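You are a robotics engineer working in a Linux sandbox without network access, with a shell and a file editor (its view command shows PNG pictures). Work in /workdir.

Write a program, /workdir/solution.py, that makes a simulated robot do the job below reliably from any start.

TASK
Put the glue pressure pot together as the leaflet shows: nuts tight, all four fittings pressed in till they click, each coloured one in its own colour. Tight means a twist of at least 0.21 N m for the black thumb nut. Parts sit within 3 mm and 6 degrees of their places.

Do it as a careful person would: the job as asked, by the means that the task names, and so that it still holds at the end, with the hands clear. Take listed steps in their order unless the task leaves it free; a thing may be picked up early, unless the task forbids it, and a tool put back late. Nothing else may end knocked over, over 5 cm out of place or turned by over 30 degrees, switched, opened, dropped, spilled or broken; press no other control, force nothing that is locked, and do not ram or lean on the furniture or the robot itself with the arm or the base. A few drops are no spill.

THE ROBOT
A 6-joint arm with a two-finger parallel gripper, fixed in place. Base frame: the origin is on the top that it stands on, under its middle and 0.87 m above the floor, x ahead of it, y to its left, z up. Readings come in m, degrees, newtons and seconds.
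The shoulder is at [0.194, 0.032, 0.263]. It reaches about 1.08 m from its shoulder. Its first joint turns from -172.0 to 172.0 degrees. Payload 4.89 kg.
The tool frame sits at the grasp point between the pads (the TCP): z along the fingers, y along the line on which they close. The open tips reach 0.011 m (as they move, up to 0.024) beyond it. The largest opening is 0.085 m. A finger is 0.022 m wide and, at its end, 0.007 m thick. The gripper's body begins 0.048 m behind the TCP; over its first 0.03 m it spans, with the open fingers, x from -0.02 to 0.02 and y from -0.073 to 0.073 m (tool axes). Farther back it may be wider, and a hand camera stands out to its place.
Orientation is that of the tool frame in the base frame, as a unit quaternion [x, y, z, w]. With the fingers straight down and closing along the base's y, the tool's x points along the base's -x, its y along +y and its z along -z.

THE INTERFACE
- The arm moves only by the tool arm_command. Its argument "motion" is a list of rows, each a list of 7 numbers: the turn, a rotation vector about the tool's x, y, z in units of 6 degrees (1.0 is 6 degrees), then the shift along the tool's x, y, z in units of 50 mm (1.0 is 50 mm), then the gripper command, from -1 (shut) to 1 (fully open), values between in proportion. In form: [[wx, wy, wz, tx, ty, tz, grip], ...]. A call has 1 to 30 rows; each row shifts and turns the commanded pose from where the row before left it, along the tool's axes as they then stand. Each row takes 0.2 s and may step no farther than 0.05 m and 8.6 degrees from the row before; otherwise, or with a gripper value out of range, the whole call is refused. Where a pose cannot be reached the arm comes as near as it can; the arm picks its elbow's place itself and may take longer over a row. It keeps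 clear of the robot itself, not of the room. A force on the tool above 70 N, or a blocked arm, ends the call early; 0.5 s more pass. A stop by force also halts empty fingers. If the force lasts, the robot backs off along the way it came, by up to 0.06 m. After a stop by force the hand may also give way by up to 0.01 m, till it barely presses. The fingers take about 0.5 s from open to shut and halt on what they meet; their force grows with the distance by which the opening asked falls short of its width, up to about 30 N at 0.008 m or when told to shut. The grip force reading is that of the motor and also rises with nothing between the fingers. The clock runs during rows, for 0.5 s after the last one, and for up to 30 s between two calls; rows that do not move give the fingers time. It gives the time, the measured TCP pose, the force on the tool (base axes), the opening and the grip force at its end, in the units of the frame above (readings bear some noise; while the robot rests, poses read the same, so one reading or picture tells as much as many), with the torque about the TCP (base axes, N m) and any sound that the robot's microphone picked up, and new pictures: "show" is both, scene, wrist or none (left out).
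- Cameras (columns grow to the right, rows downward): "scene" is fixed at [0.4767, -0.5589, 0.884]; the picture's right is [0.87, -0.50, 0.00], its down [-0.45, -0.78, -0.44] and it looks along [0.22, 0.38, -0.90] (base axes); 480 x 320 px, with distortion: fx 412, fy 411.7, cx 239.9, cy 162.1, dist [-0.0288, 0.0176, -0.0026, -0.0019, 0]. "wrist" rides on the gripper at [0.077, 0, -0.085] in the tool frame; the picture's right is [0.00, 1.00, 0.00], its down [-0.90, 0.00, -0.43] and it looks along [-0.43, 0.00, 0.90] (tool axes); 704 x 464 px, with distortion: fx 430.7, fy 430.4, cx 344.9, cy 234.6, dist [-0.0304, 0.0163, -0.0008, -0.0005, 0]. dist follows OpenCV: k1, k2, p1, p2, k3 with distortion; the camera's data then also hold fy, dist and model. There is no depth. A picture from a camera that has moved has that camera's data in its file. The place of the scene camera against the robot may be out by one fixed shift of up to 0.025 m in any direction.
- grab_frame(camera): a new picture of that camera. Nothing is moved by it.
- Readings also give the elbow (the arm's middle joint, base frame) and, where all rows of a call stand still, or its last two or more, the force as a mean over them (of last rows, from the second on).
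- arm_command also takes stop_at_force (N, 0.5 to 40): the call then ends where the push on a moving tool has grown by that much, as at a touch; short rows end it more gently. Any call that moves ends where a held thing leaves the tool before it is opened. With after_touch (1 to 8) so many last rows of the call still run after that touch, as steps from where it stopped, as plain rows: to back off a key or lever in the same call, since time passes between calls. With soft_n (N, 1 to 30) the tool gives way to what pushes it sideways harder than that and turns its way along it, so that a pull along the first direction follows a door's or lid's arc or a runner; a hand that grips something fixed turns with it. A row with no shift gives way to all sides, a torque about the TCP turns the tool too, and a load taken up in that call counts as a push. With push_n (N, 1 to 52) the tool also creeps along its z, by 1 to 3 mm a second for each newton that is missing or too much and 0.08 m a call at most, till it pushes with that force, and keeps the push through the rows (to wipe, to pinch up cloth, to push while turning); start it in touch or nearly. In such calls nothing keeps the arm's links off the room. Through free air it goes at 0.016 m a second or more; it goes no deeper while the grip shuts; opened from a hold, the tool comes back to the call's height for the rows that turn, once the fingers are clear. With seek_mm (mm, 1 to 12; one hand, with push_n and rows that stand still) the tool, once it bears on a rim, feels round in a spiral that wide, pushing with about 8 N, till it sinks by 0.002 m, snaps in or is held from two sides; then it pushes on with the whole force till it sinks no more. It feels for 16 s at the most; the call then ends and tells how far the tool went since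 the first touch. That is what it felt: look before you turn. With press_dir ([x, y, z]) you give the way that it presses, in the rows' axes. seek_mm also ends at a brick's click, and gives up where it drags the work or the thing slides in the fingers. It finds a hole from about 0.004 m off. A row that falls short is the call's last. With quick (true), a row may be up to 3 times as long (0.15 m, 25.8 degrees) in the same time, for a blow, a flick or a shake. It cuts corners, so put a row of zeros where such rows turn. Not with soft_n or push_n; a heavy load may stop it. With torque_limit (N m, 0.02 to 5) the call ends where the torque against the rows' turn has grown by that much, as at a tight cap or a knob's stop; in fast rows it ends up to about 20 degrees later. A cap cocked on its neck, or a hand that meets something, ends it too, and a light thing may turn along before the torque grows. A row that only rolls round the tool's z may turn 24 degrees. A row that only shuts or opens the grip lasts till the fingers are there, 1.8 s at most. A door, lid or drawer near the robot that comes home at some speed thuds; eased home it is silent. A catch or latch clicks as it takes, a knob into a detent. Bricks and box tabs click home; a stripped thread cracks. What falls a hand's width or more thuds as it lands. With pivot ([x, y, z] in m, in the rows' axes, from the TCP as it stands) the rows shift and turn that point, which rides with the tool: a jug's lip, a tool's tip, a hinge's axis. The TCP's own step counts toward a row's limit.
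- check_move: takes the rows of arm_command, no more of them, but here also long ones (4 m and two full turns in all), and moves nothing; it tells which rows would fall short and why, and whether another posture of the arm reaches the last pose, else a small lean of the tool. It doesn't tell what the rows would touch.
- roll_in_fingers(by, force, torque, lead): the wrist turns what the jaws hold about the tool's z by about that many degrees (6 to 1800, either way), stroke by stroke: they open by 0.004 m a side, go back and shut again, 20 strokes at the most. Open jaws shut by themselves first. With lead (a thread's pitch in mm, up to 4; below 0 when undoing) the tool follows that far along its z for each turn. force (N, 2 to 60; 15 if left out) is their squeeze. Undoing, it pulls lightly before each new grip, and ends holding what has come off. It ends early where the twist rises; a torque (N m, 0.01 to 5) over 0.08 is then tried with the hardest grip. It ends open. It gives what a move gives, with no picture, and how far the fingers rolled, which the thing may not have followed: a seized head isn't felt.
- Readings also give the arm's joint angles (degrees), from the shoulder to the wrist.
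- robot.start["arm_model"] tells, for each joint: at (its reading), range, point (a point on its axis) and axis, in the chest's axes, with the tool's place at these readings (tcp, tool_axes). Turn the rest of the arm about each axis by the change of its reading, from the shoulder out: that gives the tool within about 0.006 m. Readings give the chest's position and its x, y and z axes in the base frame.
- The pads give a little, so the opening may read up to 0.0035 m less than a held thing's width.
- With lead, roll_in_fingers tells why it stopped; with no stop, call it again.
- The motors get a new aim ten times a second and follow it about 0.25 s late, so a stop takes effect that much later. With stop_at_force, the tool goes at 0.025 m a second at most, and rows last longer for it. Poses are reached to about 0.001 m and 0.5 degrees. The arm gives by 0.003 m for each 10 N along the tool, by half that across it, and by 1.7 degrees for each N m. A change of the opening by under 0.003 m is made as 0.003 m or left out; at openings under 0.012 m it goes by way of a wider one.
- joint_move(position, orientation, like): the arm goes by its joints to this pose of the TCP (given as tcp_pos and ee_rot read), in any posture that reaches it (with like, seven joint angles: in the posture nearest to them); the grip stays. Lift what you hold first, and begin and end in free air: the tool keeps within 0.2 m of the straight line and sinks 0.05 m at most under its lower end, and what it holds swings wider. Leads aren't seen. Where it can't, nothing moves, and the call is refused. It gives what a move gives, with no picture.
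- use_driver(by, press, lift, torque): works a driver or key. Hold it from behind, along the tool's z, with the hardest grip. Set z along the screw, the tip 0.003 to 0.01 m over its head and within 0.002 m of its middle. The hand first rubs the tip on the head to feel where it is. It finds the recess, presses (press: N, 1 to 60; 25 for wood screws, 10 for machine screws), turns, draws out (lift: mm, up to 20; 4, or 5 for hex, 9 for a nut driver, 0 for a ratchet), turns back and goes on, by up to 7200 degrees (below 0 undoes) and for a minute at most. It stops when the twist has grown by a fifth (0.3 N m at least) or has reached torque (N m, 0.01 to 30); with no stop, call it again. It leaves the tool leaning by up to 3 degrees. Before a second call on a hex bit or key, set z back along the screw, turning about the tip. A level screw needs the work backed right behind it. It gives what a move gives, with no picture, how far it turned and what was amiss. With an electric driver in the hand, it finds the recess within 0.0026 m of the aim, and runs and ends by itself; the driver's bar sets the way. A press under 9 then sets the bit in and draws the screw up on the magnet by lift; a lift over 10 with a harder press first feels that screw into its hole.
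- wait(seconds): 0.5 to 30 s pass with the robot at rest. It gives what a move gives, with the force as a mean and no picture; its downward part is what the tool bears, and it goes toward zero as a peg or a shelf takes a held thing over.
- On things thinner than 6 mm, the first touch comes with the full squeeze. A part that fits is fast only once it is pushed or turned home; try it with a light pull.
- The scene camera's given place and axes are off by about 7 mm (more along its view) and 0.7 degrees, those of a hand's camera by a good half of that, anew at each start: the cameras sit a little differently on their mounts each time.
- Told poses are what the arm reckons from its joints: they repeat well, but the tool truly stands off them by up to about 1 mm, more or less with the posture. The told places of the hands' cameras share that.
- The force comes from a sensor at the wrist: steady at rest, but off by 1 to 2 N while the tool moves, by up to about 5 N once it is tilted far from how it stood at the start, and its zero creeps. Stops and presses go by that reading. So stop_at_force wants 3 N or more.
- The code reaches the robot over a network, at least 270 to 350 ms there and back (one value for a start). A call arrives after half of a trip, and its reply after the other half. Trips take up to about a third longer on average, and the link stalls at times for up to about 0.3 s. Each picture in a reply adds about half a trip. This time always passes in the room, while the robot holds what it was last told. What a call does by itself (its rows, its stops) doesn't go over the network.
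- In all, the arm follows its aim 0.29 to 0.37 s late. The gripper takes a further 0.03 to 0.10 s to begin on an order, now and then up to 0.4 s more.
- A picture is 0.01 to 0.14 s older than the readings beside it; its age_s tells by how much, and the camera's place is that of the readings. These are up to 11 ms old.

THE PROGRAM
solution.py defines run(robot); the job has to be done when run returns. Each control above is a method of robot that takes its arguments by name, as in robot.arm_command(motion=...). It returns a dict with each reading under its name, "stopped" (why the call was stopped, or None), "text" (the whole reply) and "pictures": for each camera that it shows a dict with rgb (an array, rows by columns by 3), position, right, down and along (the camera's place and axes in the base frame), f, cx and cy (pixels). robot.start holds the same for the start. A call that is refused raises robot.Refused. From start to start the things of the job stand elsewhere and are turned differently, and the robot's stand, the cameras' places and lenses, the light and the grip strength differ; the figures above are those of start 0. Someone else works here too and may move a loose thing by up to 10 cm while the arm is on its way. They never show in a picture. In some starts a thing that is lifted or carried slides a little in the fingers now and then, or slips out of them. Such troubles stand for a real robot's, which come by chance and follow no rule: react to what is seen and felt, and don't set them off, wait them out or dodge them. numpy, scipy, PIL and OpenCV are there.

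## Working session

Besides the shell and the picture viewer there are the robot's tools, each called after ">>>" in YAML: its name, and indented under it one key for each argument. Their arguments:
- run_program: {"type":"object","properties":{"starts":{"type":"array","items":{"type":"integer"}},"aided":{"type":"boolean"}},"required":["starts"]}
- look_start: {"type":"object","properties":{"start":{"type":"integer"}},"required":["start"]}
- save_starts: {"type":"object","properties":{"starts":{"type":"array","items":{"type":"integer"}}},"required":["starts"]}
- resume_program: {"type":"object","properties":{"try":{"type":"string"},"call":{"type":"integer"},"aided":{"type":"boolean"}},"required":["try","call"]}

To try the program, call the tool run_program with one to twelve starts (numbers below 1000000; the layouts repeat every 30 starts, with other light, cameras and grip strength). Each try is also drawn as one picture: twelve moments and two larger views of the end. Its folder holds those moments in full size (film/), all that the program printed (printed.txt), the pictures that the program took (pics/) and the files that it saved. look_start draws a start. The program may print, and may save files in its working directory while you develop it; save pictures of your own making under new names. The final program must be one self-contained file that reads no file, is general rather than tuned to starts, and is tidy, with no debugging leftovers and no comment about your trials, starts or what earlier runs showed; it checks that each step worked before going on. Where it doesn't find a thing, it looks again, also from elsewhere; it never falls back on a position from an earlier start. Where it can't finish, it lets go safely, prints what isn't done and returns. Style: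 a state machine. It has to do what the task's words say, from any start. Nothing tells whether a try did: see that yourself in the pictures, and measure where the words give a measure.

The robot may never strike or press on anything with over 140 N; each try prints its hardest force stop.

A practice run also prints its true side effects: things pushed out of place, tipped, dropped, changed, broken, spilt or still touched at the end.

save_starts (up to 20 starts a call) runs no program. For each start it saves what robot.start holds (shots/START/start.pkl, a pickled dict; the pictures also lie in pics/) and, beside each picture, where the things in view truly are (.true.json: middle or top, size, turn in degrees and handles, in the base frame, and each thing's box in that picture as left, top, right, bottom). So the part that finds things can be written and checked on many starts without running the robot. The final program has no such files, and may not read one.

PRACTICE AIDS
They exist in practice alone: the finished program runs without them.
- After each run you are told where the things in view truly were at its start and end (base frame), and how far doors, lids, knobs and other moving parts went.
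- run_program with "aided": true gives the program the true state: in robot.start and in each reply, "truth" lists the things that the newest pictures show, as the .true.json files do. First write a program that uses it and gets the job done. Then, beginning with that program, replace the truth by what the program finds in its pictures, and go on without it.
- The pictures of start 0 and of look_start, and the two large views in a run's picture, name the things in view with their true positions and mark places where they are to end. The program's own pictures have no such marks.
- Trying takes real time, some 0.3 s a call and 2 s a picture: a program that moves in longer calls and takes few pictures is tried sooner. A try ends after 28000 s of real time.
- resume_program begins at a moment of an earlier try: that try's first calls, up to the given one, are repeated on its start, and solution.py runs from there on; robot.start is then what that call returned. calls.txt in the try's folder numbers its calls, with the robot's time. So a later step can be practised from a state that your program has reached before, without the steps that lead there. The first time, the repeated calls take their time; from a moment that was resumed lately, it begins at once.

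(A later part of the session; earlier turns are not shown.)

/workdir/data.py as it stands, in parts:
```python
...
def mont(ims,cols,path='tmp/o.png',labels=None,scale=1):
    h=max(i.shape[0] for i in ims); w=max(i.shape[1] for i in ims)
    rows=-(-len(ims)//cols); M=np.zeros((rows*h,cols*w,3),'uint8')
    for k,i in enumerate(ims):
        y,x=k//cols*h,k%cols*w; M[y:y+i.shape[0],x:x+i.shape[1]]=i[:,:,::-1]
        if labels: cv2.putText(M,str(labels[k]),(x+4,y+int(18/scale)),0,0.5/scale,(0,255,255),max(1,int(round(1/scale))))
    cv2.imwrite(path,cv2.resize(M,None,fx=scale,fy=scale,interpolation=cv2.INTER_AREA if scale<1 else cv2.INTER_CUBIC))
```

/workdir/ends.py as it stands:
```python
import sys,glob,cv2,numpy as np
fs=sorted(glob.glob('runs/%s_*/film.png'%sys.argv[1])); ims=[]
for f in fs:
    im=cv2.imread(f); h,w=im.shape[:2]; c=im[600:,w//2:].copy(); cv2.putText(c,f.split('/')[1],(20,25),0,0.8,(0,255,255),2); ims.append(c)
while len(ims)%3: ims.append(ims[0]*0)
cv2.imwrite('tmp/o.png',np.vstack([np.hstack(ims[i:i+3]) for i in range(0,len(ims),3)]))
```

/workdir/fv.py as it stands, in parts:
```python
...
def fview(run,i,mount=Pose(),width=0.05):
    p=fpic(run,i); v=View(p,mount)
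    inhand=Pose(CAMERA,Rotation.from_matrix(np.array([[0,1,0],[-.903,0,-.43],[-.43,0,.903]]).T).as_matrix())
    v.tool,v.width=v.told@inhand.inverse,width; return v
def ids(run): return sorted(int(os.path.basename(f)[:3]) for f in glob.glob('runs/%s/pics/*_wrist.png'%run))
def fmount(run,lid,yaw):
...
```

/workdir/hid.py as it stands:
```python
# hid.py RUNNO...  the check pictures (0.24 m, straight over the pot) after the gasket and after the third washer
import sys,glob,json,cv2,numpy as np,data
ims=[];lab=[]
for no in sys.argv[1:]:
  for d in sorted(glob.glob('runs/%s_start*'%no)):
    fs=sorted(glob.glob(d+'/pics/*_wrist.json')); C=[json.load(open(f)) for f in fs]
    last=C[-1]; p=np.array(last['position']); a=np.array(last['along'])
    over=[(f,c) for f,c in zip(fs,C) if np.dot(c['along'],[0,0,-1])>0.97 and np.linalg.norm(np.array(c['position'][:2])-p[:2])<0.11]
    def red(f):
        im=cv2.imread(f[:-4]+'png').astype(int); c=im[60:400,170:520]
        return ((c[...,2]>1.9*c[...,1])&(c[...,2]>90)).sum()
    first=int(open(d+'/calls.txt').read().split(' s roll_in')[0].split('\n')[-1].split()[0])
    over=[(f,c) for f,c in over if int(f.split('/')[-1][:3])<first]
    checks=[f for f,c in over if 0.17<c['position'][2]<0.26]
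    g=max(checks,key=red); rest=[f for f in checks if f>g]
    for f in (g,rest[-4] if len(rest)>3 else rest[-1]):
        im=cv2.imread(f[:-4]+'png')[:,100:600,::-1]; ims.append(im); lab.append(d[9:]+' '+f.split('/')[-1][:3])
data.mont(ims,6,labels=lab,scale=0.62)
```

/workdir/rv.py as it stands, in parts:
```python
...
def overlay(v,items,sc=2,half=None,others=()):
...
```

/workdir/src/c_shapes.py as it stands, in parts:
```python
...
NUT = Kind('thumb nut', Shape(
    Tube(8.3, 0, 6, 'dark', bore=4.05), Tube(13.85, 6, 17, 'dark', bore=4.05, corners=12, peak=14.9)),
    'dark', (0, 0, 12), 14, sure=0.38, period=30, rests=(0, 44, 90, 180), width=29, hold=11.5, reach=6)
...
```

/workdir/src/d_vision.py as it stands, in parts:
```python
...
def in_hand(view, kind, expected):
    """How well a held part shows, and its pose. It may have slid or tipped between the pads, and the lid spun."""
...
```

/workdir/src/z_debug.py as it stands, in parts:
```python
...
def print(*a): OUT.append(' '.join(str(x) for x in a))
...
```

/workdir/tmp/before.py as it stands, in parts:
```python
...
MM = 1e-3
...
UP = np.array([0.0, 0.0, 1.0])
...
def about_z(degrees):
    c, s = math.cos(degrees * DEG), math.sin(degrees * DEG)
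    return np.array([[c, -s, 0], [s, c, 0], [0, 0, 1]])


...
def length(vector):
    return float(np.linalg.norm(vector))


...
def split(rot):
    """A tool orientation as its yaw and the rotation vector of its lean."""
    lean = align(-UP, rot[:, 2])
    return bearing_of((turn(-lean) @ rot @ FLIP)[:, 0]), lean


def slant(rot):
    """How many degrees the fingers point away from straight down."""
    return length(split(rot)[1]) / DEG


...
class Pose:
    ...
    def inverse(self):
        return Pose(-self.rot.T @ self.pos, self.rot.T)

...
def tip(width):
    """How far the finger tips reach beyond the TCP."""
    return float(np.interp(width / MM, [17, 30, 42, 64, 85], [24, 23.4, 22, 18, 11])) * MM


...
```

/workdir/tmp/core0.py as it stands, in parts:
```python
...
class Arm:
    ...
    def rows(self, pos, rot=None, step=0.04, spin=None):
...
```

>>> run_program:
  starts: [92,96,97,98,99,100]

```text
start 92: the program ran to its end; ended at 1353 s after 241 calls; force stops 0; side effects: none; picture: runs/043_start92/film.png
truly, at the start (base frame, m): pressure pot middle [0.77, -0.239, -0.061], turned -48.0 degrees; glue strainer middle [0.854, -0.348, -0.084], turned -45.0 degrees; lid gasket middle [0.981, -0.412, -0.118], turned -45.0 degrees; pressure pot lid middle [0.54, 0.025, -0.107], turned -42.0 degrees; thick washer middle [0.586, -0.121, -0.118], turned -42.0 degrees; thick washer middle [0.628, -0.075, -0.118], turned -42.0 degrees; thick washer middle [0.67, -0.029, -0.118], turned -42.0 degrees; black thumb nut middle [0.403, -0.043, -0.113], turned -42.0 degrees; black thumb nut middle [0.454, -0.089, -0.113], turned -42.0 degrees; black thumb nut middle [0.504, -0.134, -0.113], turned -42.0 degrees; blue air regulator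 middle [0.798, -0.412, -0.089], turned -45.0 degrees; black pressure gauge middle [0.858, -0.472, -0.097], turned -45.0 degrees; red safety valve middle [0.918, -0.532, -0.095], turned -45.0 degrees; brass riser pipe middle [0.914, -0.288, -0.068], turned -45.0 degrees; lid board middle [0.534, -0.033, -0.126], turned -42.0 degrees
truly, at the end (base frame, m): pressure pot middle [0.768, -0.236, -0.061], turned -49.0 degrees; lid gasket middle [0.76, -0.242, -0.021], turned -1.0 degrees; pressure pot lid middle [0.769, -0.234, -0.002], turned -49.0 degrees; thick washer middle [0.818, -0.191, -0.005], turned -33.0 degrees; thick washer middle [0.689, -0.218, -0.005], turned 8.0 degrees; thick washer middle [0.775, -0.316, -0.005], turned -33.0 degrees; black thumb nut middle [0.776, -0.316, 0.007], turned -22.0 degrees; black thumb nut middle [0.689, -0.217, 0.007], turned -19.0 degrees; black thumb nut middle [0.818, -0.191, 0.007], turned 25.0 degrees; blue air regulator middle [0.752, -0.203, 0.014], turned -49.0 degrees; black pressure gauge middle [0.73, -0.269, 0.006], turned -48.0 degrees; red safety valve middle [0.798, -0.255, 0.008], turned -47.0 degrees; brass riser pipe middle [0.76, -0.243, -0.005], turned -49.0 degrees; fittings board middle [0.918, -0.412, -0.111], turned -45.0 degrees; pressure pot leaflet middle [0.943, 0.01, 0.003], turned -48.0 degrees
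The pressure pot is put together.

start 96: the program ran to its end; ended at 1491 s after 264 calls; force stops 0; side effects: none; picture: runs/043_start96/film.png
truly, at the start (base frame, m): pressure pot middle [0.778, -0.232, -0.061], turned -49.0 degrees; glue strainer middle [0.854, -0.348, -0.084], turned -45.0 degrees; lid gasket middle [0.982, -0.411, -0.118], turned -45.0 degrees; pressure pot lid middle [0.539, 0.034, -0.107], turned -41.0 degrees; thick washer middle [0.588, -0.112, -0.118], turned -41.0 degrees; thick washer middle [0.629, -0.066, -0.118], turned -41.0 degrees; thick washer middle [0.67, -0.019, -0.118], turned -41.0 degrees; black thumb nut middle [0.404, -0.036, -0.113], turned -41.0 degrees; black thumb nut middle [0.455, -0.081, -0.113], turned -41.0 degrees; black thumb nut middle [0.506, -0.127, -0.113], turned -41.0 degrees; blue air regulator middle [0.798, -0.411, -0.089], turned -45.0 degrees; black pressure gauge middle [0.858, -0.471, -0.097], turned -45.0 degrees; red safety valve middle [0.918, -0.532, -0.095], turned -45.0 degrees; brass riser pipe middle [0.914, -0.288, -0.068], turned -45.0 degrees; lid board middle [0.534, -0.025, -0.126], turned -41.0 degrees
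truly, at the end (base frame, m): pressure pot middle [0.777, -0.232, -0.061], turned -50.0 degrees; lid gasket middle [0.77, -0.238, -0.021], turned -1.0 degrees; pressure pot lid middle [0.779, -0.23, -0.002], turned -49.0 degrees; black thumb nut middle [0.784, -0.313, 0.007], turned -35.0 degrees; black thumb nut middle [0.698, -0.213, 0.007], turned 66.0 degrees; black thumb nut middle [0.828, -0.189, 0.007], turned 31.0 degrees; blue air regulator middle [0.763, -0.199, 0.014], turned -49.0 degrees; black pressure gauge middle [0.74, -0.264, 0.006], turned -49.0 degrees; red safety valve middle [0.808, -0.252, 0.008], turned -48.0 degrees; brass riser pipe middle [0.77, -0.238, -0.005], turned -50.0 degrees; fittings board middle [0.918, -0.412, -0.111], turned -45.0 degrees; pressure pot leaflet middle [0.86, 0.044, 0.003], turned -45.0 degrees
CARRY: the part slipped out of the fingers
RELEASE: the thumb nut has been put down, to be taken anew
The pressure pot is put together.

start 97: the program ran to its end; ended at 1328 s after 234 calls; force stops 0; side effects: none; picture: runs/043_start97/film.png
truly, at the start (base frame, m): pressure pot middle [0.706, -0.189, -0.061], turned -41.0 degrees; glue strainer middle [0.854, -0.348, -0.084], turned -45.0 degrees; lid gasket middle [0.981, -0.412, -0.118], turned -45.0 degrees; pressure pot lid middle [0.538, 0.028, -0.107], turned -43.0 degrees; thick washer middle [0.583, -0.119, -0.118], turned -43.0 degrees; thick washer middle [0.625, -0.074, -0.118], turned -43.0 degrees; thick washer middle [0.667, -0.028, -0.118], turned -43.0 degrees; black thumb nut middle [0.401, -0.039, -0.113], turned -43.0 degrees; black thumb nut middle [0.451, -0.085, -0.113], turned -43.0 degrees; black thumb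 nut middle [0.501, -0.132, -0.113], turned -43.0 degrees; blue air regulator middle [0.798, -0.412, -0.089], turned -45.0 degrees; black pressure gauge middle [0.858, -0.472, -0.097], turned -45.0 degrees; red safety valve middle [0.918, -0.532, -0.095], turned -45.0 degrees; brass riser pipe middle [0.914, -0.288, -0.068], turned -45.0 degrees
truly, at the end (base frame, m): pressure pot middle [0.704, -0.189, -0.061], turned -40.0 degrees; lid gasket middle [0.697, -0.197, -0.021], turned 6.0 degrees; pressure pot lid middle [0.705, -0.187, -0.002], turned -40.0 degrees; black thumb nut middle [0.724, -0.268, 0.007], turned -12.0 degrees; black thumb nut middle [0.624, -0.183, 0.007], turned -11.0 degrees; black thumb nut middle [0.747, -0.138, 0.007], turned -23.0 degrees; blue air regulator middle [0.684, -0.159, 0.014], turned -40.0 degrees; black pressure gauge middle [0.671, -0.227, 0.006], turned -41.0 degrees; red safety valve middle [0.737, -0.204, 0.008], turned -40.0 degrees; brass riser pipe middle [0.697, -0.196, -0.005], turned -40.0 degrees; pressure pot leaflet middle [0.944, -0.005, 0.003], turned -31.0 degrees; lid board middle [0.531, -0.031, -0.126], turned -43.0 degrees; fittings board middle [0.918, -0.412, -0.111], turned -45.0 degrees
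The pressure pot is put together.

start 98: the program ran to its end; ended at 1449 s after 244 calls; force stops 0; side effects: none; picture: runs/043_start98/film.png
truly, at the start (base frame, m): pressure pot middle [0.697, -0.24, -0.061], turned -28.0 degrees; glue strainer middle [0.859, -0.336, -0.084], turned -42.0 degrees; lid gasket middle [0.99, -0.393, -0.118], turned -42.0 degrees; pressure pot lid middle [0.543, 0.034, -0.107], turned -45.0 degrees; thick washer middle [0.581, -0.115, -0.118], turned -45.0 degrees; thick washer middle [0.625, -0.072, -0.118], turned -45.0 degrees; thick washer middle [0.67, -0.028, -0.118], turned -45.0 degrees; black thumb nut middle [0.403, -0.027, -0.113], turned -45.0 degrees; black thumb nut middle [0.451, -0.076, -0.113], turned -45.0 degrees; black thumb nut middle [0.499, -0.124, -0.113], turned -45.0 degrees; blue air regulator middle [0.806, -0.403, -0.089], turned -42.0 degrees; black pressure gauge middle [0.87, -0.46, -0.097], turned -42.0 degrees; red safety valve middle [0.933, -0.516, -0.095], turned -42.0 degrees; brass riser pipe middle [0.916, -0.273, -0.068], turned -42.0 degrees
truly, at the end (base frame, m): pressure pot middle [0.696, -0.24, -0.061], turned -28.0 degrees; pressure pot lid middle [0.696, -0.237, -0.002], turned -28.0 degrees; black thumb nut middle [0.731, -0.312, 0.007], turned -31.0 degrees; black thumb nut middle [0.615, -0.25, 0.007], turned -44.0 degrees; black thumb nut middle [0.727, -0.181, 0.007], turned -11.0 degrees; blue air regulator middle [0.669, -0.214, 0.014], turned -28.0 degrees; black pressure gauge middle [0.671, -0.283, 0.006], turned -28.0 degrees; red safety valve middle [0.73, -0.247, 0.008], turned -28.0 degrees; brass riser pipe middle [0.69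, -0.248, -0.005], turned -28.0 degrees; fittings board middle [0.926, -0.396, -0.111], turned -42.0 degrees; pressure pot leaflet middle [0.95, 0.015, 0.003], turned -38.0 degrees; lid board middle [0.534, -0.025, -0.126], turned -45.0 degrees
APPROACH: the gasket is not where it was
The pressure pot is put together.

start 99: the program ran to its end; ended at 1388 s after 243 calls; force stops 0; side effects: none; picture: runs/043_start99/film.png
truly, at the start (base frame, m): pressure pot middle [0.735, -0.231, -0.061], turned -38.0 degrees; glue strainer middle [0.854, -0.348, -0.084], turned -45.0 degrees; lid gasket middle [0.982, -0.411, -0.118], turned -45.0 degrees; pressure pot lid middle [0.544, 0.029, -0.107], turned -45.0 degrees; thick washer middle [0.584, -0.12, -0.118], turned -45.0 degrees; thick washer middle [0.628, -0.076, -0.118], turned -45.0 degrees; thick washer middle [0.672, -0.032, -0.118], turned -45.0 degrees; black thumb nut middle [0.405, -0.033, -0.113], turned -45.0 degrees; black thumb nut middle [0.453, -0.081, -0.113], turned -45.0 degrees; black thumb nut middle [0.501, -0.129, -0.113], turned -45.0 degrees; blue air regulator middle [0.798, -0.411, -0.089], turned -45.0 degrees; black pressure gauge middle [0.858, -0.471, -0.097], turned -45.0 degrees; red safety valve middle [0.918, -0.532, -0.095], turned -45.0 degrees; brass riser pipe middle [0.914, -0.288, -0.068], turned -45.0 degrees; lid board middle [0.536, -0.03, -0.126], turned -45.0 degrees
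truly, at the end (base frame, m): pressure pot middle [0.738, -0.232, -0.061], turned -42.0 degrees; lid gasket middle [0.732, -0.238, -0.021], turned 179.0 degrees; pressure pot lid middle [0.74, -0.23, -0.002], turned -42.0 degrees; thick washer middle [0.658, -0.223, -0.005], turned -41.0 degrees; thick washer middle [0.755, -0.311, -0.005], turned -41.0 degrees; black thumb nut middle [0.755, -0.311, 0.007], turned -11.0 degrees; black thumb nut middle [0.658, -0.223, 0.007], turned -11.0 degrees; black thumb nut middle [0.783, -0.182, 0.007], turned -16.0 degrees; blue air regulator middle [0.72, -0.201, 0.014], turned -41.0 degrees; black pressure gauge middle [0.705, -0.268, 0.006], turned -42.0 degrees; red safety valve middle [0.771, -0.247, 0.008], turned -39.0 degrees; brass riser pipe middle [0.732, -0.239, -0.005], turned -42.0 degrees; pressure pot leaflet middle [0.865, 0.068, 0.003], turned -30.0 degrees; lid board middle [0.536, -0.03, -0.126], turned -45.0 degrees; fittings board middle [0.918, -0.411, -0.111], turned -45.0 degrees
APPROACH: the gasket is not where it was
The pressure pot is put together.

start 100: the program ran to its end; ended at 1414 s after 246 calls; force stops 0; side effects: none; picture: runs/043_start100/film.png
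truly, at the start (base frame, m): pressure pot middle [0.744, -0.258, -0.061], turned -37.0 degrees; glue strainer middle [0.854, -0.348, -0.084], turned -45.0 degrees; lid gasket middle [0.982, -0.411, -0.118], turned -45.0 degrees; pressure pot lid middle [0.544, 0.035, -0.107], turned -45.0 degrees; thick washer middle [0.583, -0.114, -0.118], turned -45.0 degrees; thick washer middle [0.627, -0.07, -0.118], turned -45.0 degrees; thick washer middle [0.671, -0.027, -0.118], turned -45.0 degrees; black thumb nut middle [0.405, -0.026, -0.113], turned -45.0 degrees; black thumb nut middle [0.453, -0.074, -0.113], turned -45.0 degrees; black thumb nut middle [0.5, -0.123, -0.113], turned -45.0 degrees; blue air regulator middle [0.798, -0.411, -0.089], turned -45.0 degrees; black pressure gauge middle [0.858, -0.471, -0.097], turned -45.0 degrees; red safety valve middle [0.918, -0.532, -0.095], turned -45.0 degrees; brass riser pipe middle [0.914, -0.288, -0.068], turned -45.0 degrees
truly, at the end (base frame, m): pressure pot middle [0.743, -0.258, -0.061], turned -36.0 degrees; lid gasket middle [0.738, -0.266, -0.021], turned 11.0 degrees; pressure pot lid middle [0.745, -0.256, -0.002], turned -36.0 degrees; black thumb nut middle [0.768, -0.335, 0.007], turned 51.0 degrees; black thumb nut middle [0.662, -0.257, 0.007], turned -6.0 degrees; black thumb nut middle [0.783, -0.204, 0.007], turned -10.0 degrees; blue air regulator middle [0.722, -0.23, 0.014], turned -36.0 degrees; black pressure gauge middle [0.715, -0.298, 0.006], turned -36.0 degrees; red safety valve middle [0.778, -0.271, 0.008], turned -35.0 degrees; brass riser pipe middle [0.738, -0.266, -0.005], turned -37.0 degrees; fittings board middle [0.918, -0.411, -0.111], turned -45.0 degrees;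 pressure pot leaflet middle [0.863, 0.055, 0.003], turned -37.0 degrees
CARRY: the part slipped out of the fingers
The pressure pot is put together.
```

>>> run_program:
  starts: [101,102,103,104,105,106]

```text
start 101: the program ran to its end; ended at 1504 s after 270 calls; force stops 0; side effects: none; picture: runs/044_start101/film.png
truly, at the start (base frame, m): pressure pot middle [0.693, -0.232, -0.061], turned -22.0 degrees; glue strainer middle [0.858, -0.341, -0.084], turned -43.0 degrees; lid gasket middle [0.987, -0.401, -0.118], turned -43.0 degrees; pressure pot lid middle [0.53, 0.026, -0.107], turned -41.0 degrees; thick washer middle [0.581, -0.119, -0.118], turned -41.0 degrees; thick washer middle [0.621, -0.072, -0.118], turned -41.0 degrees; thick washer middle [0.661, -0.025, -0.118], turned -41.0 degrees; black thumb nut middle [0.396, -0.046, -0.113], turned -41.0 degrees; black thumb nut middle [0.447, -0.09, -0.113], turned -41.0 degrees; black thumb nut middle [0.499, -0.134, -0.113], turned -41.0 degrees; blue air regulator middle [0.804, -0.407, -0.089], turned -43.0 degrees; black pressure gauge middle [0.866, -0.465, -0.097], turned -43.0 degrees; red safety valve middle [0.928, -0.523, -0.095], turned -43.0 degrees; brass riser pipe middle [0.916, -0.279, -0.068], turned -43.0 degrees; lid board middle [0.526, -0.032, -0.126], turned -41.0 degrees
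truly, at the end (base frame, m): pressure pot middle [0.691, -0.232, -0.061], turned -21.0 degrees; pressure pot lid middle [0.692, -0.23, -0.002], turned -21.0 degrees; black thumb nut middle [0.735, -0.3, 0.007], turned -21.0 degrees; black thumb nut middle [0.612, -0.253, 0.007], turned 95.0 degrees; black thumb nut middle [0.715, -0.17, 0.007], turned -96.0 degrees; blue air regulator middle [0.663, -0.21, 0.014], turned -50.0 degrees; black pressure gauge middle [0.673, -0.279, 0.006], turned -23.0 degrees; red safety valve middle [0.727, -0.236, 0.008], turned -22.0 degrees; brass riser pipe middle [0.688, -0.242, -0.005], turned -22.0 degrees; pressure pot leaflet middle [0.929, 0.019, 0.003], turned -40.0 degrees; fittings board middle [0.924, -0.403, -0.111], turned -43.0 degrees; lid board middle [0.526, -0.032, -0.126], turned -41.0 degrees
THREAD: the nut did not take the thread
THREAD: the nut did not take the thread
RELEASE: the thumb nut has been put down, to be taken anew
The pressure pot is put together.

start 102: the program ran to its end; ended at 1355 s after 231 calls; force stops 0; side effects: none; picture: runs/044_start102/film.png
truly, at the start (base frame, m): pressure pot middle [0.749, -0.207, -0.061], turned -34.0 degrees; glue strainer middle [0.854, -0.348, -0.084], turned -45.0 degrees; lid gasket middle [0.982, -0.411, -0.118], turned -45.0 degrees; pressure pot lid middle [0.539, 0.031, -0.107], turned -39.0 degrees; thick washer middle [0.592, -0.113, -0.118], turned -39.0 degrees; thick washer middle [0.632, -0.065, -0.118], turned -39.0 degrees; thick washer middle [0.671, -0.018, -0.118], turned -39.0 degrees; black thumb nut middle [0.406, -0.044, -0.113], turned -39.0 degrees; black thumb nut middle [0.458, -0.087, -0.113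], turned -39.0 degrees; black thumb nut middle [0.511, -0.131, -0.113], turned -39.0 degrees; blue air regulator middle [0.798, -0.411, -0.089], turned -45.0 degrees; black pressure gauge middle [0.858, -0.471, -0.097], turned -45.0 degrees; red safety valve middle [0.918, -0.532, -0.095], turned -45.0 degrees; brass riser pipe middle [0.914, -0.288, -0.068], turned -45.0 degrees
truly, at the end (base frame, m): pressure pot middle [0.748, -0.206, -0.061], turned -34.0 degrees; pressure pot lid middle [0.75, -0.204, -0.002], turned -33.0 degrees; black thumb nut middle [0.777, -0.282, 0.007], turned -3.0 degrees; black thumb nut middle [0.667, -0.209, 0.007], turned -2.0 degrees; black thumb nut middle [0.785, -0.151, 0.007], turned 7.0 degrees; blue air regulator middle [0.725, -0.179, 0.014], turned -33.0 degrees; black pressure gauge middle [0.721, -0.248, 0.006], turned -34.0 degrees; red safety valve middle [0.783, -0.216, 0.008], turned -33.0 degrees; brass riser pipe middle [0.743, -0.214, -0.005], turned -33.0 degrees; pressure pot leaflet middle [0.879, 0.043, 0.003], turned -37.0 degrees; fittings board middle [0.918, -0.411, -0.111], turned -45.0 degrees; lid board middle [0.536, -0.028, -0.126], turned -39.0 degrees
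The pressure pot is put together.

start 103: the program ran to its end; ended at 1423 s after 247 calls; force stops 0; side effects: none; picture: runs/044_start103/film.png
truly, at the start (base frame, m): pressure pot middle [0.721, -0.252, -0.061], turned -48.0 degrees; glue strainer middle [0.854, -0.348, -0.084], turned -45.0 degrees; lid gasket middle [0.982, -0.411, -0.118], turned -45.0 degrees; pressure pot lid middle [0.545, 0.027, -0.107], turned -42.0 degrees; thick washer middle [0.593, -0.119, -0.118], turned -42.0 degrees; thick washer middle [0.634, -0.073, -0.118], turned -42.0 degrees; thick washer middle [0.675, -0.026, -0.118], turned -42.0 degrees; black thumb nut middle [0.409, -0.042, -0.113], turned -42.0 degrees; black thumb nut middle [0.46, -0.087, -0.113], turned -42.0 degrees; black thumb nut middle [0.511, -0.133, -0.113], turned -42.0 degrees; blue air regulator middle [0.798, -0.411, -0.089], turned -45.0 degrees; black pressure gauge middle [0.858, -0.471, -0.097], turned -45.0 degrees; red safety valve middle [0.918, -0.532, -0.095], turned -45.0 degrees; brass riser pipe middle [0.914, -0.288, -0.068], turned -45.0 degrees; lid board middle [0.54, -0.031, -0.126], turned -42.0 degrees
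truly, at the end (base frame, m): pressure pot middle [0.719, -0.252, -0.061], turned -48.0 degrees; lid gasket middle [0.713, -0.26, -0.021], turned 43.0 degrees; pressure pot lid middle [0.721, -0.251, -0.002], turned -48.0 degrees; black thumb nut middle [0.729, -0.333, 0.007], turned -18.0 degrees; black thumb nut middle [0.64, -0.235, 0.007], turned -17.0 degrees; black thumb nut middle [0.769, -0.207, 0.007], turned -5.0 degrees; blue air regulator middle [0.704, -0.22, 0.014], turned -78.0 degrees; black pressure gauge middle [0.682, -0.286, 0.006], turned -47.0 degrees; red safety valve middle [0.75, -0.271, 0.008], turned -47.0 degrees; brass riser pipe middle [0.712, -0.259, -0.005], turned -48.0 degrees; fittings board middle [0.918, -0.411, -0.111], turned -45.0 degrees; pressure pot leaflet middle [0.937, 0.029, 0.003], turned -58.0 degrees
APPROACH: the washer is not where it was
The pressure pot is put together.

start 104: the program ran to its end; ended at 1375 s after 240 calls; force stops 0; side effects: none; picture: runs/044_start104/film.png
truly, at the start (base frame, m): pressure pot middle [0.758, -0.217, -0.061], turned -64.0 degrees; glue strainer middle [0.854, -0.348, -0.084], turned -45.0 degrees; lid gasket middle [0.981, -0.412, -0.118], turned -45.0 degrees; pressure pot lid middle [0.544, 0.028, -0.107], turned -45.0 degrees; thick washer middle [0.584, -0.12, -0.118], turned -45.0 degrees; thick washer middle [0.628, -0.076, -0.118], turned -45.0 degrees; thick washer middle [0.672, -0.033, -0.118], turned -45.0 degrees; black thumb nut middle [0.405, -0.033, -0.113], turned -45.0 degrees; black thumb nut middle [0.453, -0.081, -0.113], turned -45.0 degrees; black thumb nut middle [0.501, -0.129, -0.113], turned -45.0 degrees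; blue air regulator middle [0.798, -0.412, -0.089], turned -45.0 degrees; black pressure gauge middle [0.858, -0.472, -0.097], turned -45.0 degrees; red safety valve middle [0.918, -0.532, -0.095], turned -45.0 degrees; brass riser pipe middle [0.914, -0.288, -0.068], turned -45.0 degrees
truly, at the end (base frame, m): pressure pot middle [0.757, -0.217, -0.061], turned -66.0 degrees; lid gasket middle [0.749, -0.222, -0.021], turned 25.0 degrees; pressure pot lid middle [0.76, -0.217, -0.002], turned -66.0 degrees; black thumb nut middle [0.741, -0.296, 0.007], turned -5.0 degrees; black thumb nut middle [0.688, -0.176, 0.007], turned -9.0 degrees; black thumb nut middle [0.818, -0.19, 0.007], turned -13.0 degrees; blue air regulator middle [0.753, -0.182, 0.014], turned -65.0 degrees; black pressure gauge middle [0.713, -0.238, 0.006], turned -66.0 degrees; red safety valve middle [0.781, -0.245, 0.008], turned -66.0 degrees; brass riser pipe middle [0.749, -0.222, -0.005], turned -66.0 degrees; pressure pot leaflet middle [0.943, -0.006, 0.003], turned -41.0 degrees; fittings board middle [0.918, -0.412, -0.111], turned -45.0 degrees
The pressure pot is put together.

start 105: the program ran to its end; ended at 1355 s after 238 calls; force stops 0; side effects: none; picture: runs/044_start105/film.png
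truly, at the start (base frame, m): pressure pot middle [0.705, -0.227, -0.061], turned -55.0 degrees; glue strainer middle [0.853, -0.351, -0.084], turned -40.0 degrees; lid gasket middle [0.985, -0.405, -0.118], turned -40.0 degrees; pressure pot lid middle [0.541, 0.035, -0.107], turned -45.0 degrees; thick washer middle [0.58, -0.114, -0.118], turned -45.0 degrees; thick washer middle [0.624, -0.07, -0.118], turned -45.0 degrees; thick washer middle [0.668, -0.026, -0.118], turned -45.0 degrees; black thumb nut middle [0.401, -0.027, -0.113], turned -45.0 degrees; black thumb nut middle [0.45, -0.075, -0.113], turned -45.0 degrees; black thumb nut middle [0.498, -0.123, -0.113], turned -45.0 degrees; blue air regulator middle [0.801, -0.419, -0.089], turned -40.0 degrees; black pressure gauge middle [0.866, -0.474, -0.097], turned -40.0 degrees; red safety valve middle [0.931, -0.53, -0.095], turned -40.0 degrees; brass riser pipe middle [0.908, -0.287, -0.068], turned -40.0 degrees; lid board middle [0.532, -0.023, -0.126], turned -45.0 degrees
truly, at the end (base frame, m): pressure pot middle [0.704, -0.226, -0.061], turned -54.0 degrees; lid gasket middle [0.697, -0.232, -0.021], turned 40.0 degrees; pressure pot lid middle [0.707, -0.225, -0.002], turned -54.0 degrees; thick washer middle [0.759, -0.187, -0.005], turned -53.0 degrees; thick washer middle [0.628, -0.201, -0.005], turned -6.0 degrees; thick washer middle [0.705, -0.306, -0.005], turned -39.0 degrees; black thumb nut middle [0.704, -0.307, 0.007], turned -33.0 degrees; black thumb nut middle [0.627, -0.2, 0.007], turned -26.0 degrees; black thumb nut middle [0.758, -0.187, 0.007], turned -6.0 degrees; blue air regulator middle [0.693, -0.192, 0.014], turned -51.0 degrees; black pressure gauge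 middle [0.665, -0.255, 0.006], turned -55.0 degrees; red safety valve middle [0.734, -0.248, 0.008], turned -53.0 degrees; brass riser pipe middle [0.697, -0.232, -0.005], turned -54.0 degrees; pressure pot leaflet middle [0.892, 0.003, 0.003], turned -44.0 degrees; fittings board middle [0.921, -0.41, -0.111], turned -40.0 degrees; lid board middle [0.532, -0.023, -0.126], turned -45.0 degrees
The pressure pot is put together.

start 106: the program ran to its end; ended at 1354 s after 235 calls; force stops 0; side effects: none; picture: runs/044_start106/film.png
truly, at the start (base frame, m): pressure pot middle [0.724, -0.218, -0.061], turned -41.0 degrees; glue strainer middle [0.833, -0.374, -0.084], turned -45.0 degrees; lid gasket middle [0.961, -0.436, -0.118], turned -45.0 degrees; pressure pot lid middle [0.544, 0.029, -0.107], turned -45.0 degrees; thick washer middle [0.584, -0.12, -0.118], turned -45.0 degrees; thick washer middle [0.628, -0.076, -0.118], turned -45.0 degrees; thick washer middle [0.672, -0.032, -0.118], turned -45.0 degrees; black thumb nut middle [0.405, -0.033, -0.113], turned -45.0 degrees; black thumb nut middle [0.453, -0.081, -0.113], turned -45.0 degrees; black thumb nut middle [0.501, -0.129, -0.113], turned -45.0 degrees; blue air regulator middle [0.777, -0.438, -0.089], turned -45.0 degrees; black pressure gauge middle [0.838, -0.497, -0.097], turned -45.0 degrees; red safety valve middle [0.898, -0.557, -0.095], turned -45.0 degrees; brass riser pipe middle [0.893, -0.313, -0.068], turned -45.0 degrees
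truly, at the end (base frame, m): pressure pot middle [0.722, -0.217, -0.061], turned -41.0 degrees; lid gasket middle [0.716, -0.225, -0.021], turned 7.0 degrees; pressure pot lid middle [0.724, -0.215, -0.002], turned -40.0 degrees; black thumb nut middle [0.741, -0.296, 0.007], turned -11.0 degrees; black thumb nut middle [0.642, -0.21, 0.007], turned -11.0 degrees; black thumb nut middle [0.766, -0.166, 0.007], turned -23.0 degrees; blue air regulator middle [0.702, -0.186, 0.014], turned -40.0 degrees; black pressure gauge middle [0.69, -0.255, 0.006], turned -39.0 degrees; red safety valve middle [0.755, -0.231, 0.008], turned -40.0 degrees; brass riser pipe middle [0.716, -0.224, -0.005], turned -40.0 degrees; pressure pot leaflet middle [0.909, -0.004, 0.003], turned -49.0 degrees; fittings board middle [0.897, -0.437, -0.111], turned -45.0 degrees; lid board middle [0.536, -0.03, -0.126], turned -45.0 degrees
The pressure pot is put together.
```

```bash
cd /workdir && export OMP_NUM_THREADS=1 OPENBLAS_NUM_THREADS=1 && python ends.py 043 && cp tmp/o.png tmp/e43.png && python ends.py 044 && python - <<'E'
import cv2,numpy as np
a,b=cv2.imread('tmp/e43.png'),cv2.imread('tmp/o.png'); cv2.imwrite('tmp/ends.png',cv2.resize(np.vstack([a,b]),None,fx=.8,fy=.8,interpolation=cv2.INTER_AREA))
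from fv import *
run='044_start101'
for i in ids(run)[50:82]:
    v=fview(run,i); print(i,v.tool.pos.round(4),'yaw %.1f slant %.0f'%(split(v.tool.rot)[0],slant(v.tool.rot)))
E
sed -i 's/for f in (g,rest\[-4\] if len(rest)>3 else rest\[-1\]):/for f in (g,):/' hid.py; python hid.py 043 044; cp tmp/o.png tmp/hid.png
```

```text
113 [ 0.7362 -0.3028  0.0524] yaw 0.2 slant 0
114 [ 0.7362 -0.3019  0.0375] yaw -0.3 slant 0
121 [ 0.7267 -0.2784  0.1176] yaw -22.5 slant 18
122 [ 0.5004 -0.1369 -0.0273] yaw -62.3 slant 5
123 [ 0.501  -0.1341 -0.028 ] yaw 27.8 slant 5
124 [ 0.4975 -0.1343 -0.0718] yaw -26.2 slant 0
129 [ 0.7179 -0.1722  0.0539] yaw 82.4 slant 1
130 [ 0.7179 -0.1721  0.042 ] yaw 82.4 slant 0
137 [ 0.7175 -0.1715  0.056 ] yaw 112.1 slant 1
138 [ 0.7175 -0.1718  0.0417] yaw 112.6 slant 1
144 [ 0.619  -0.0708 -0.072 ] yaw -120.6 slant 1
145 [ 0.6206 -0.0714 -0.0887] yaw -120.1 slant 1
149 [ 0.6665 -0.232   0.3088] yaw -20.8 slant 15
150 [ 0.6117 -0.0431  0.0254] yaw -72.5 slant 0
152 [ 0.5944 -0.0643 -0.0325] yaw -16.9 slant 15
153 [ 0.6071 -0.0807  0.0629] yaw 32.5 slant 10
154 [ 0.62   -0.0847 -0.0286] yaw 87.9 slant 5
155 [ 0.6189 -0.0721 -0.0728] yaw -1.5 slant 0
160 [ 0.7172 -0.1731  0.055 ] yaw 82.8 slant 0
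161 [ 0.7175 -0.1722  0.0409] yaw 82.8 slant 0
168 [ 0.7177 -0.2125  0.1254] yaw -17.9 slant 18
169 [ 0.4469 -0.0937 -0.0271] yaw -57.9 slant 5
170 [ 0.4492 -0.0894 -0.0275] yaw 31.7 slant 5
171 [ 0.4461 -0.0904 -0.0717] yaw 4.3 slant 0
176 [ 0.6133 -0.2536  0.0553] yaw 52.4 slant 0
177 [ 0.6139 -0.2525  0.0405] yaw 52.4 slant 0
184 [ 0.6652 -0.2535  0.1255] yaw -22.3 slant 18
186 [ 0.3982 -0.0477 -0.028 ] yaw -52.8 slant 5
187 [ 0.398  -0.0449 -0.0278] yaw 37.1 slant 5
188 [ 0.3966 -0.0452 -0.0704] yaw 4.0 slant 8
192 [ 0.735  -0.3007  0.0576] yaw 52.6 slant 8
193 [ 0.7365 -0.3005  0.0411] yaw 52.6 slant 8
```

View /workdir/tmp/ends.png

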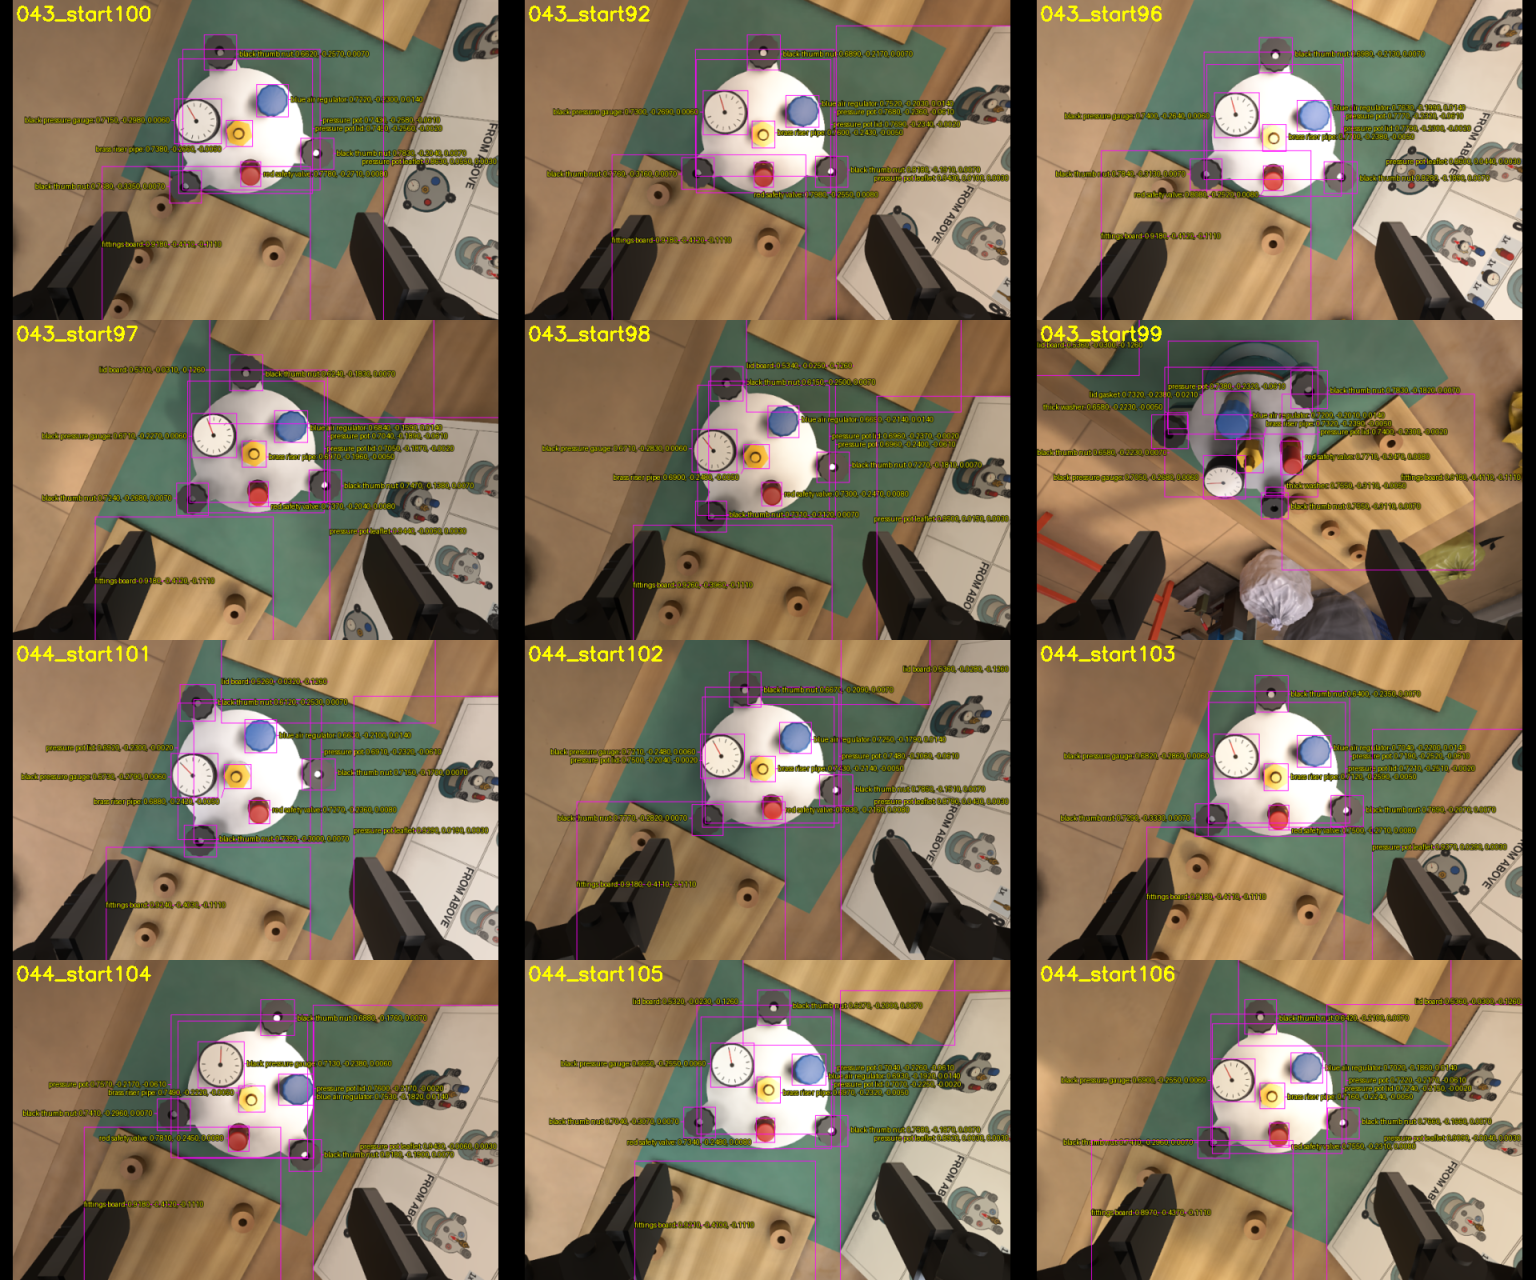

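View /workdir/tmp/hid.png

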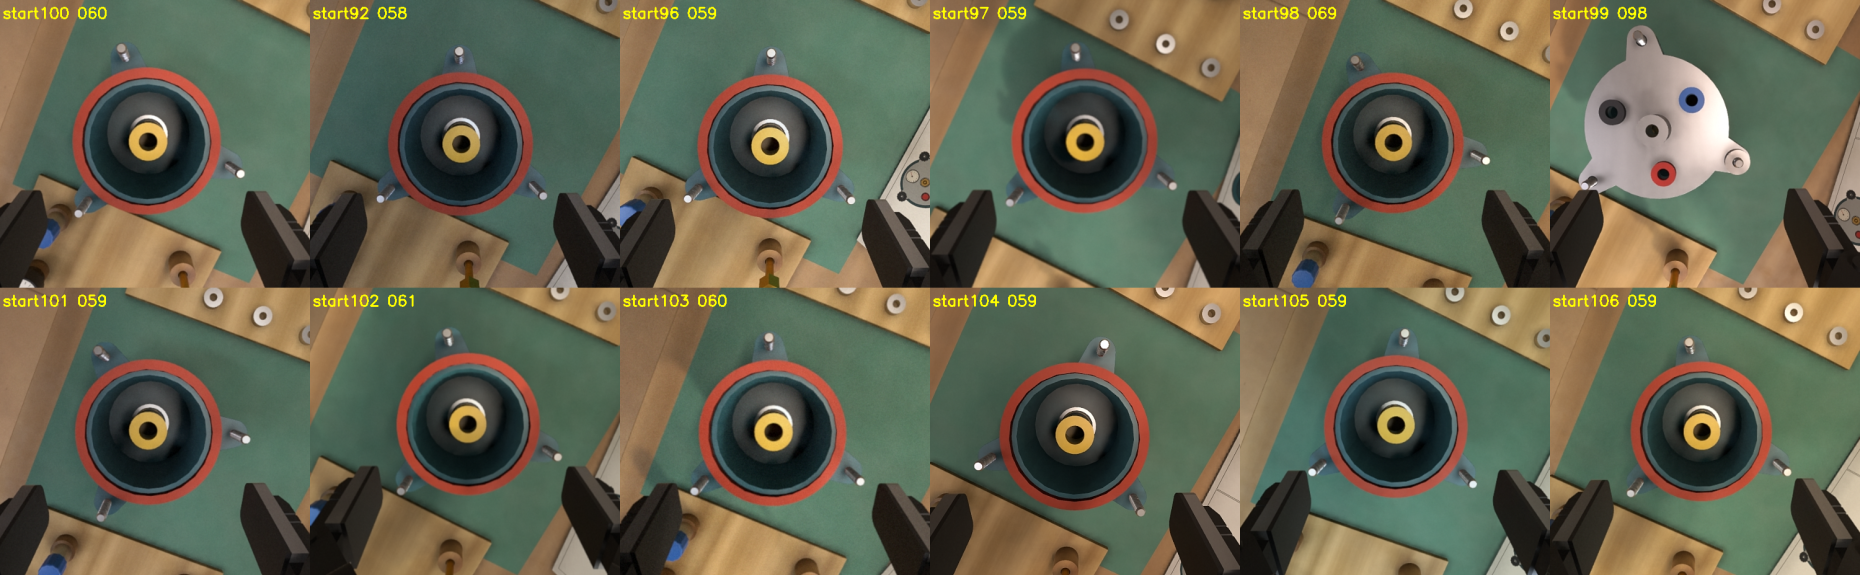

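```bash
cd /workdir && export OMP_NUM_THREADS=1 OPENBLAS_NUM_THREADS=1 && python - <<'E'
from fv import *
run='044_start101'
m=fmount(run,[0.53,0.026,-0.107],-41)
ims=[];lab=[]
for i in (129,130,137,138,160,161):
    v=fview(run,i,m,width=0.0275)
    exp=Pose(v.tool.pos+UP*(-tip(0.029)+(6-11.5)*MM),about_z(split(v.tool.rot)[0]+15))
    s,p=in_hand(v,NUT,exp)
    print(i,'support %.2f'%s,'grip',(v.tool.inverse(p.pos)/MM).round(1),'tilt %.1f'%p.tilt,'pos',(p.pos/MM).round(1))
    ims.append(overlay(v,[(NUT.shape,p)],sc=2,half=115)); lab.append(i)
r='043_start99'
for i in ids(r):
    v=fview(r,i)
    if 50<i<80 and length(v.tool.pos[:2]-[.735,-.231])<.05 and 15<slant(v.tool.rot)<20:
        ims.append(v.rgb[2:462,120:580]); lab.append('99 %d'%i)
data.mont(ims,4,labels=lab)
E
```

```text
5 views
129 support 0.74 grip [-0.4 -0.  28.9] tilt 0.2 pos [ 717.6 -171.9   25. ]
130 support 0.73 grip [-0.2  0.1 28.8] tilt 0.2 pos [ 717.8 -171.7   13.2]
137 support 0.72 grip [-0.3 -0.  29. ] tilt 0.2 pos [ 717.  -171.2   27. ]
138 support 0.67 grip [-0.3 -0.  29. ] tilt 0.1 pos [ 717.1 -171.5   12.7]
160 support 0.70 grip [-0.6  0.2 28.7] tilt 0.2 pos [ 717.2 -172.5   26.3]
161 support 0.71 grip [-0.5  0.2 28.6] tilt 0.2 pos [ 717.4 -171.6   12.3]
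```

View /workdir/tmp/o.png

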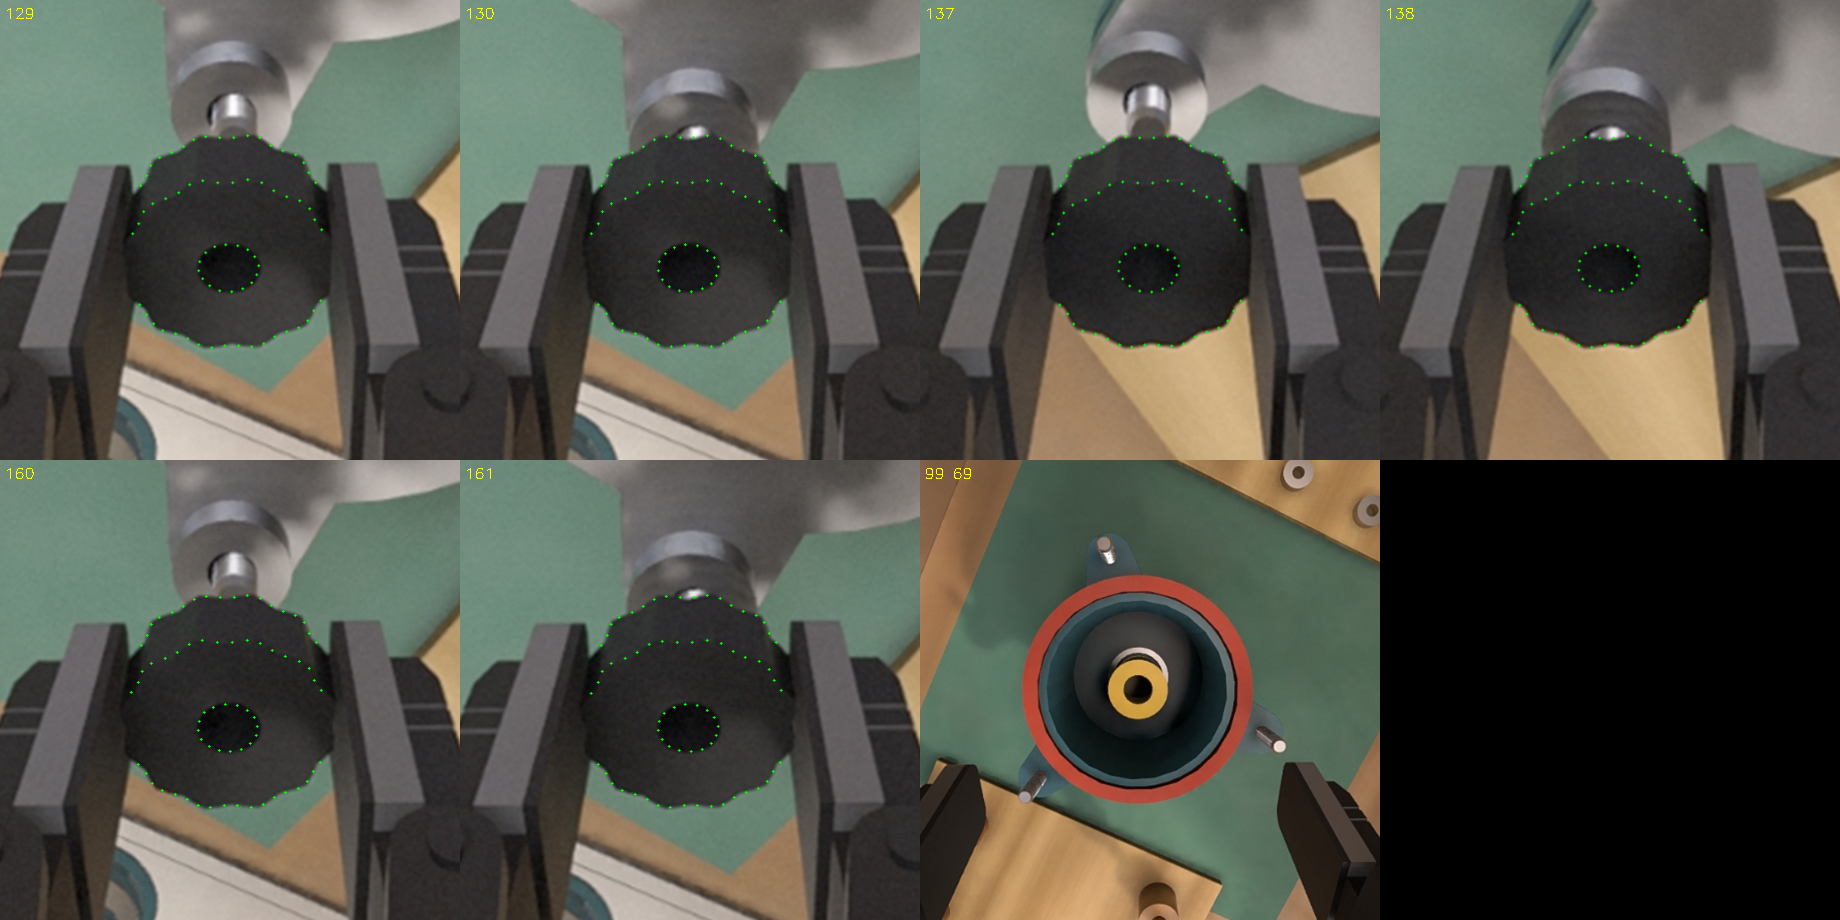

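```bash
cd /workdir && cmp solution.py bak/solution_043.py && cat > solution.py <<'E'
import numpy as np
from scipy.spatial.transform import Rotation as R
NUTS=[(0.741,-0.296),(0.642,-0.210),(0.766,-0.166)]; C=np.mean(NUTS,0)
def run(robot):
    st={'r':robot.start}
    def go(pos,yaw,g,pace=0.02,**k):
        for _ in range(2):
            r=st['r']; p0=np.array(r['tcp_pos']); R0=R.from_quat(r['ee_rot'])
            R1=R.from_euler('z',yaw,degrees=True)*R.from_quat([0,1,0,0]); w=(R1*R0.inv()).as_rotvec()
            n=int(max(1,np.ceil(np.linalg.norm(pos-p0)/pace),np.ceil(np.degrees(np.linalg.norm(w))/7))); rows=[]
            for i in range(n):
                Ra=R.from_rotvec(w*i/n)*R0
                rows.append([*(np.degrees(Ra.inv().apply(w/n))/6).tolist(),*(Ra.inv().apply((pos-p0)/n)/0.05).tolist(),g])
            st['r']=robot.arm_command(motion=rows+[[0]*6+[g]],show='none',**k)
    for x,y in NUTS:
        yaw=(np.degrees(np.arctan2(y-C[1],x-C[0]))+110)%180-110
        go(np.array([x,y,0.14]),yaw,0.0); go(np.array([x,y,0.028]),yaw,0.0,pace=0.01,stop_at_force=8)
        r=robot.arm_command(motion=[[0]*6+[-1]]*3,show='none'); t0=r['wrist_torque'][2]; out=[]
        for _ in range(8):
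            r=robot.arm_command(motion=[[0,0,0.25,0,0,0,-1],[0]*6+[-1]],show='none'); out.append(round(r['wrist_torque'][2]-t0,2))
            if abs(out[-1])>0.28: break
        print('nut',x,y,'width',r['gripper_width'],'twist after each 1.5 degrees',out)
        st['r']=robot.arm_command(motion=[[0]*6+[0.0]]*3,show='none'); go(np.array([x,y,0.14]),yaw,0.0)
E
tail -1 runs/044_start106/calls.txt
```

```text
235 1353.8 s arm_command
```

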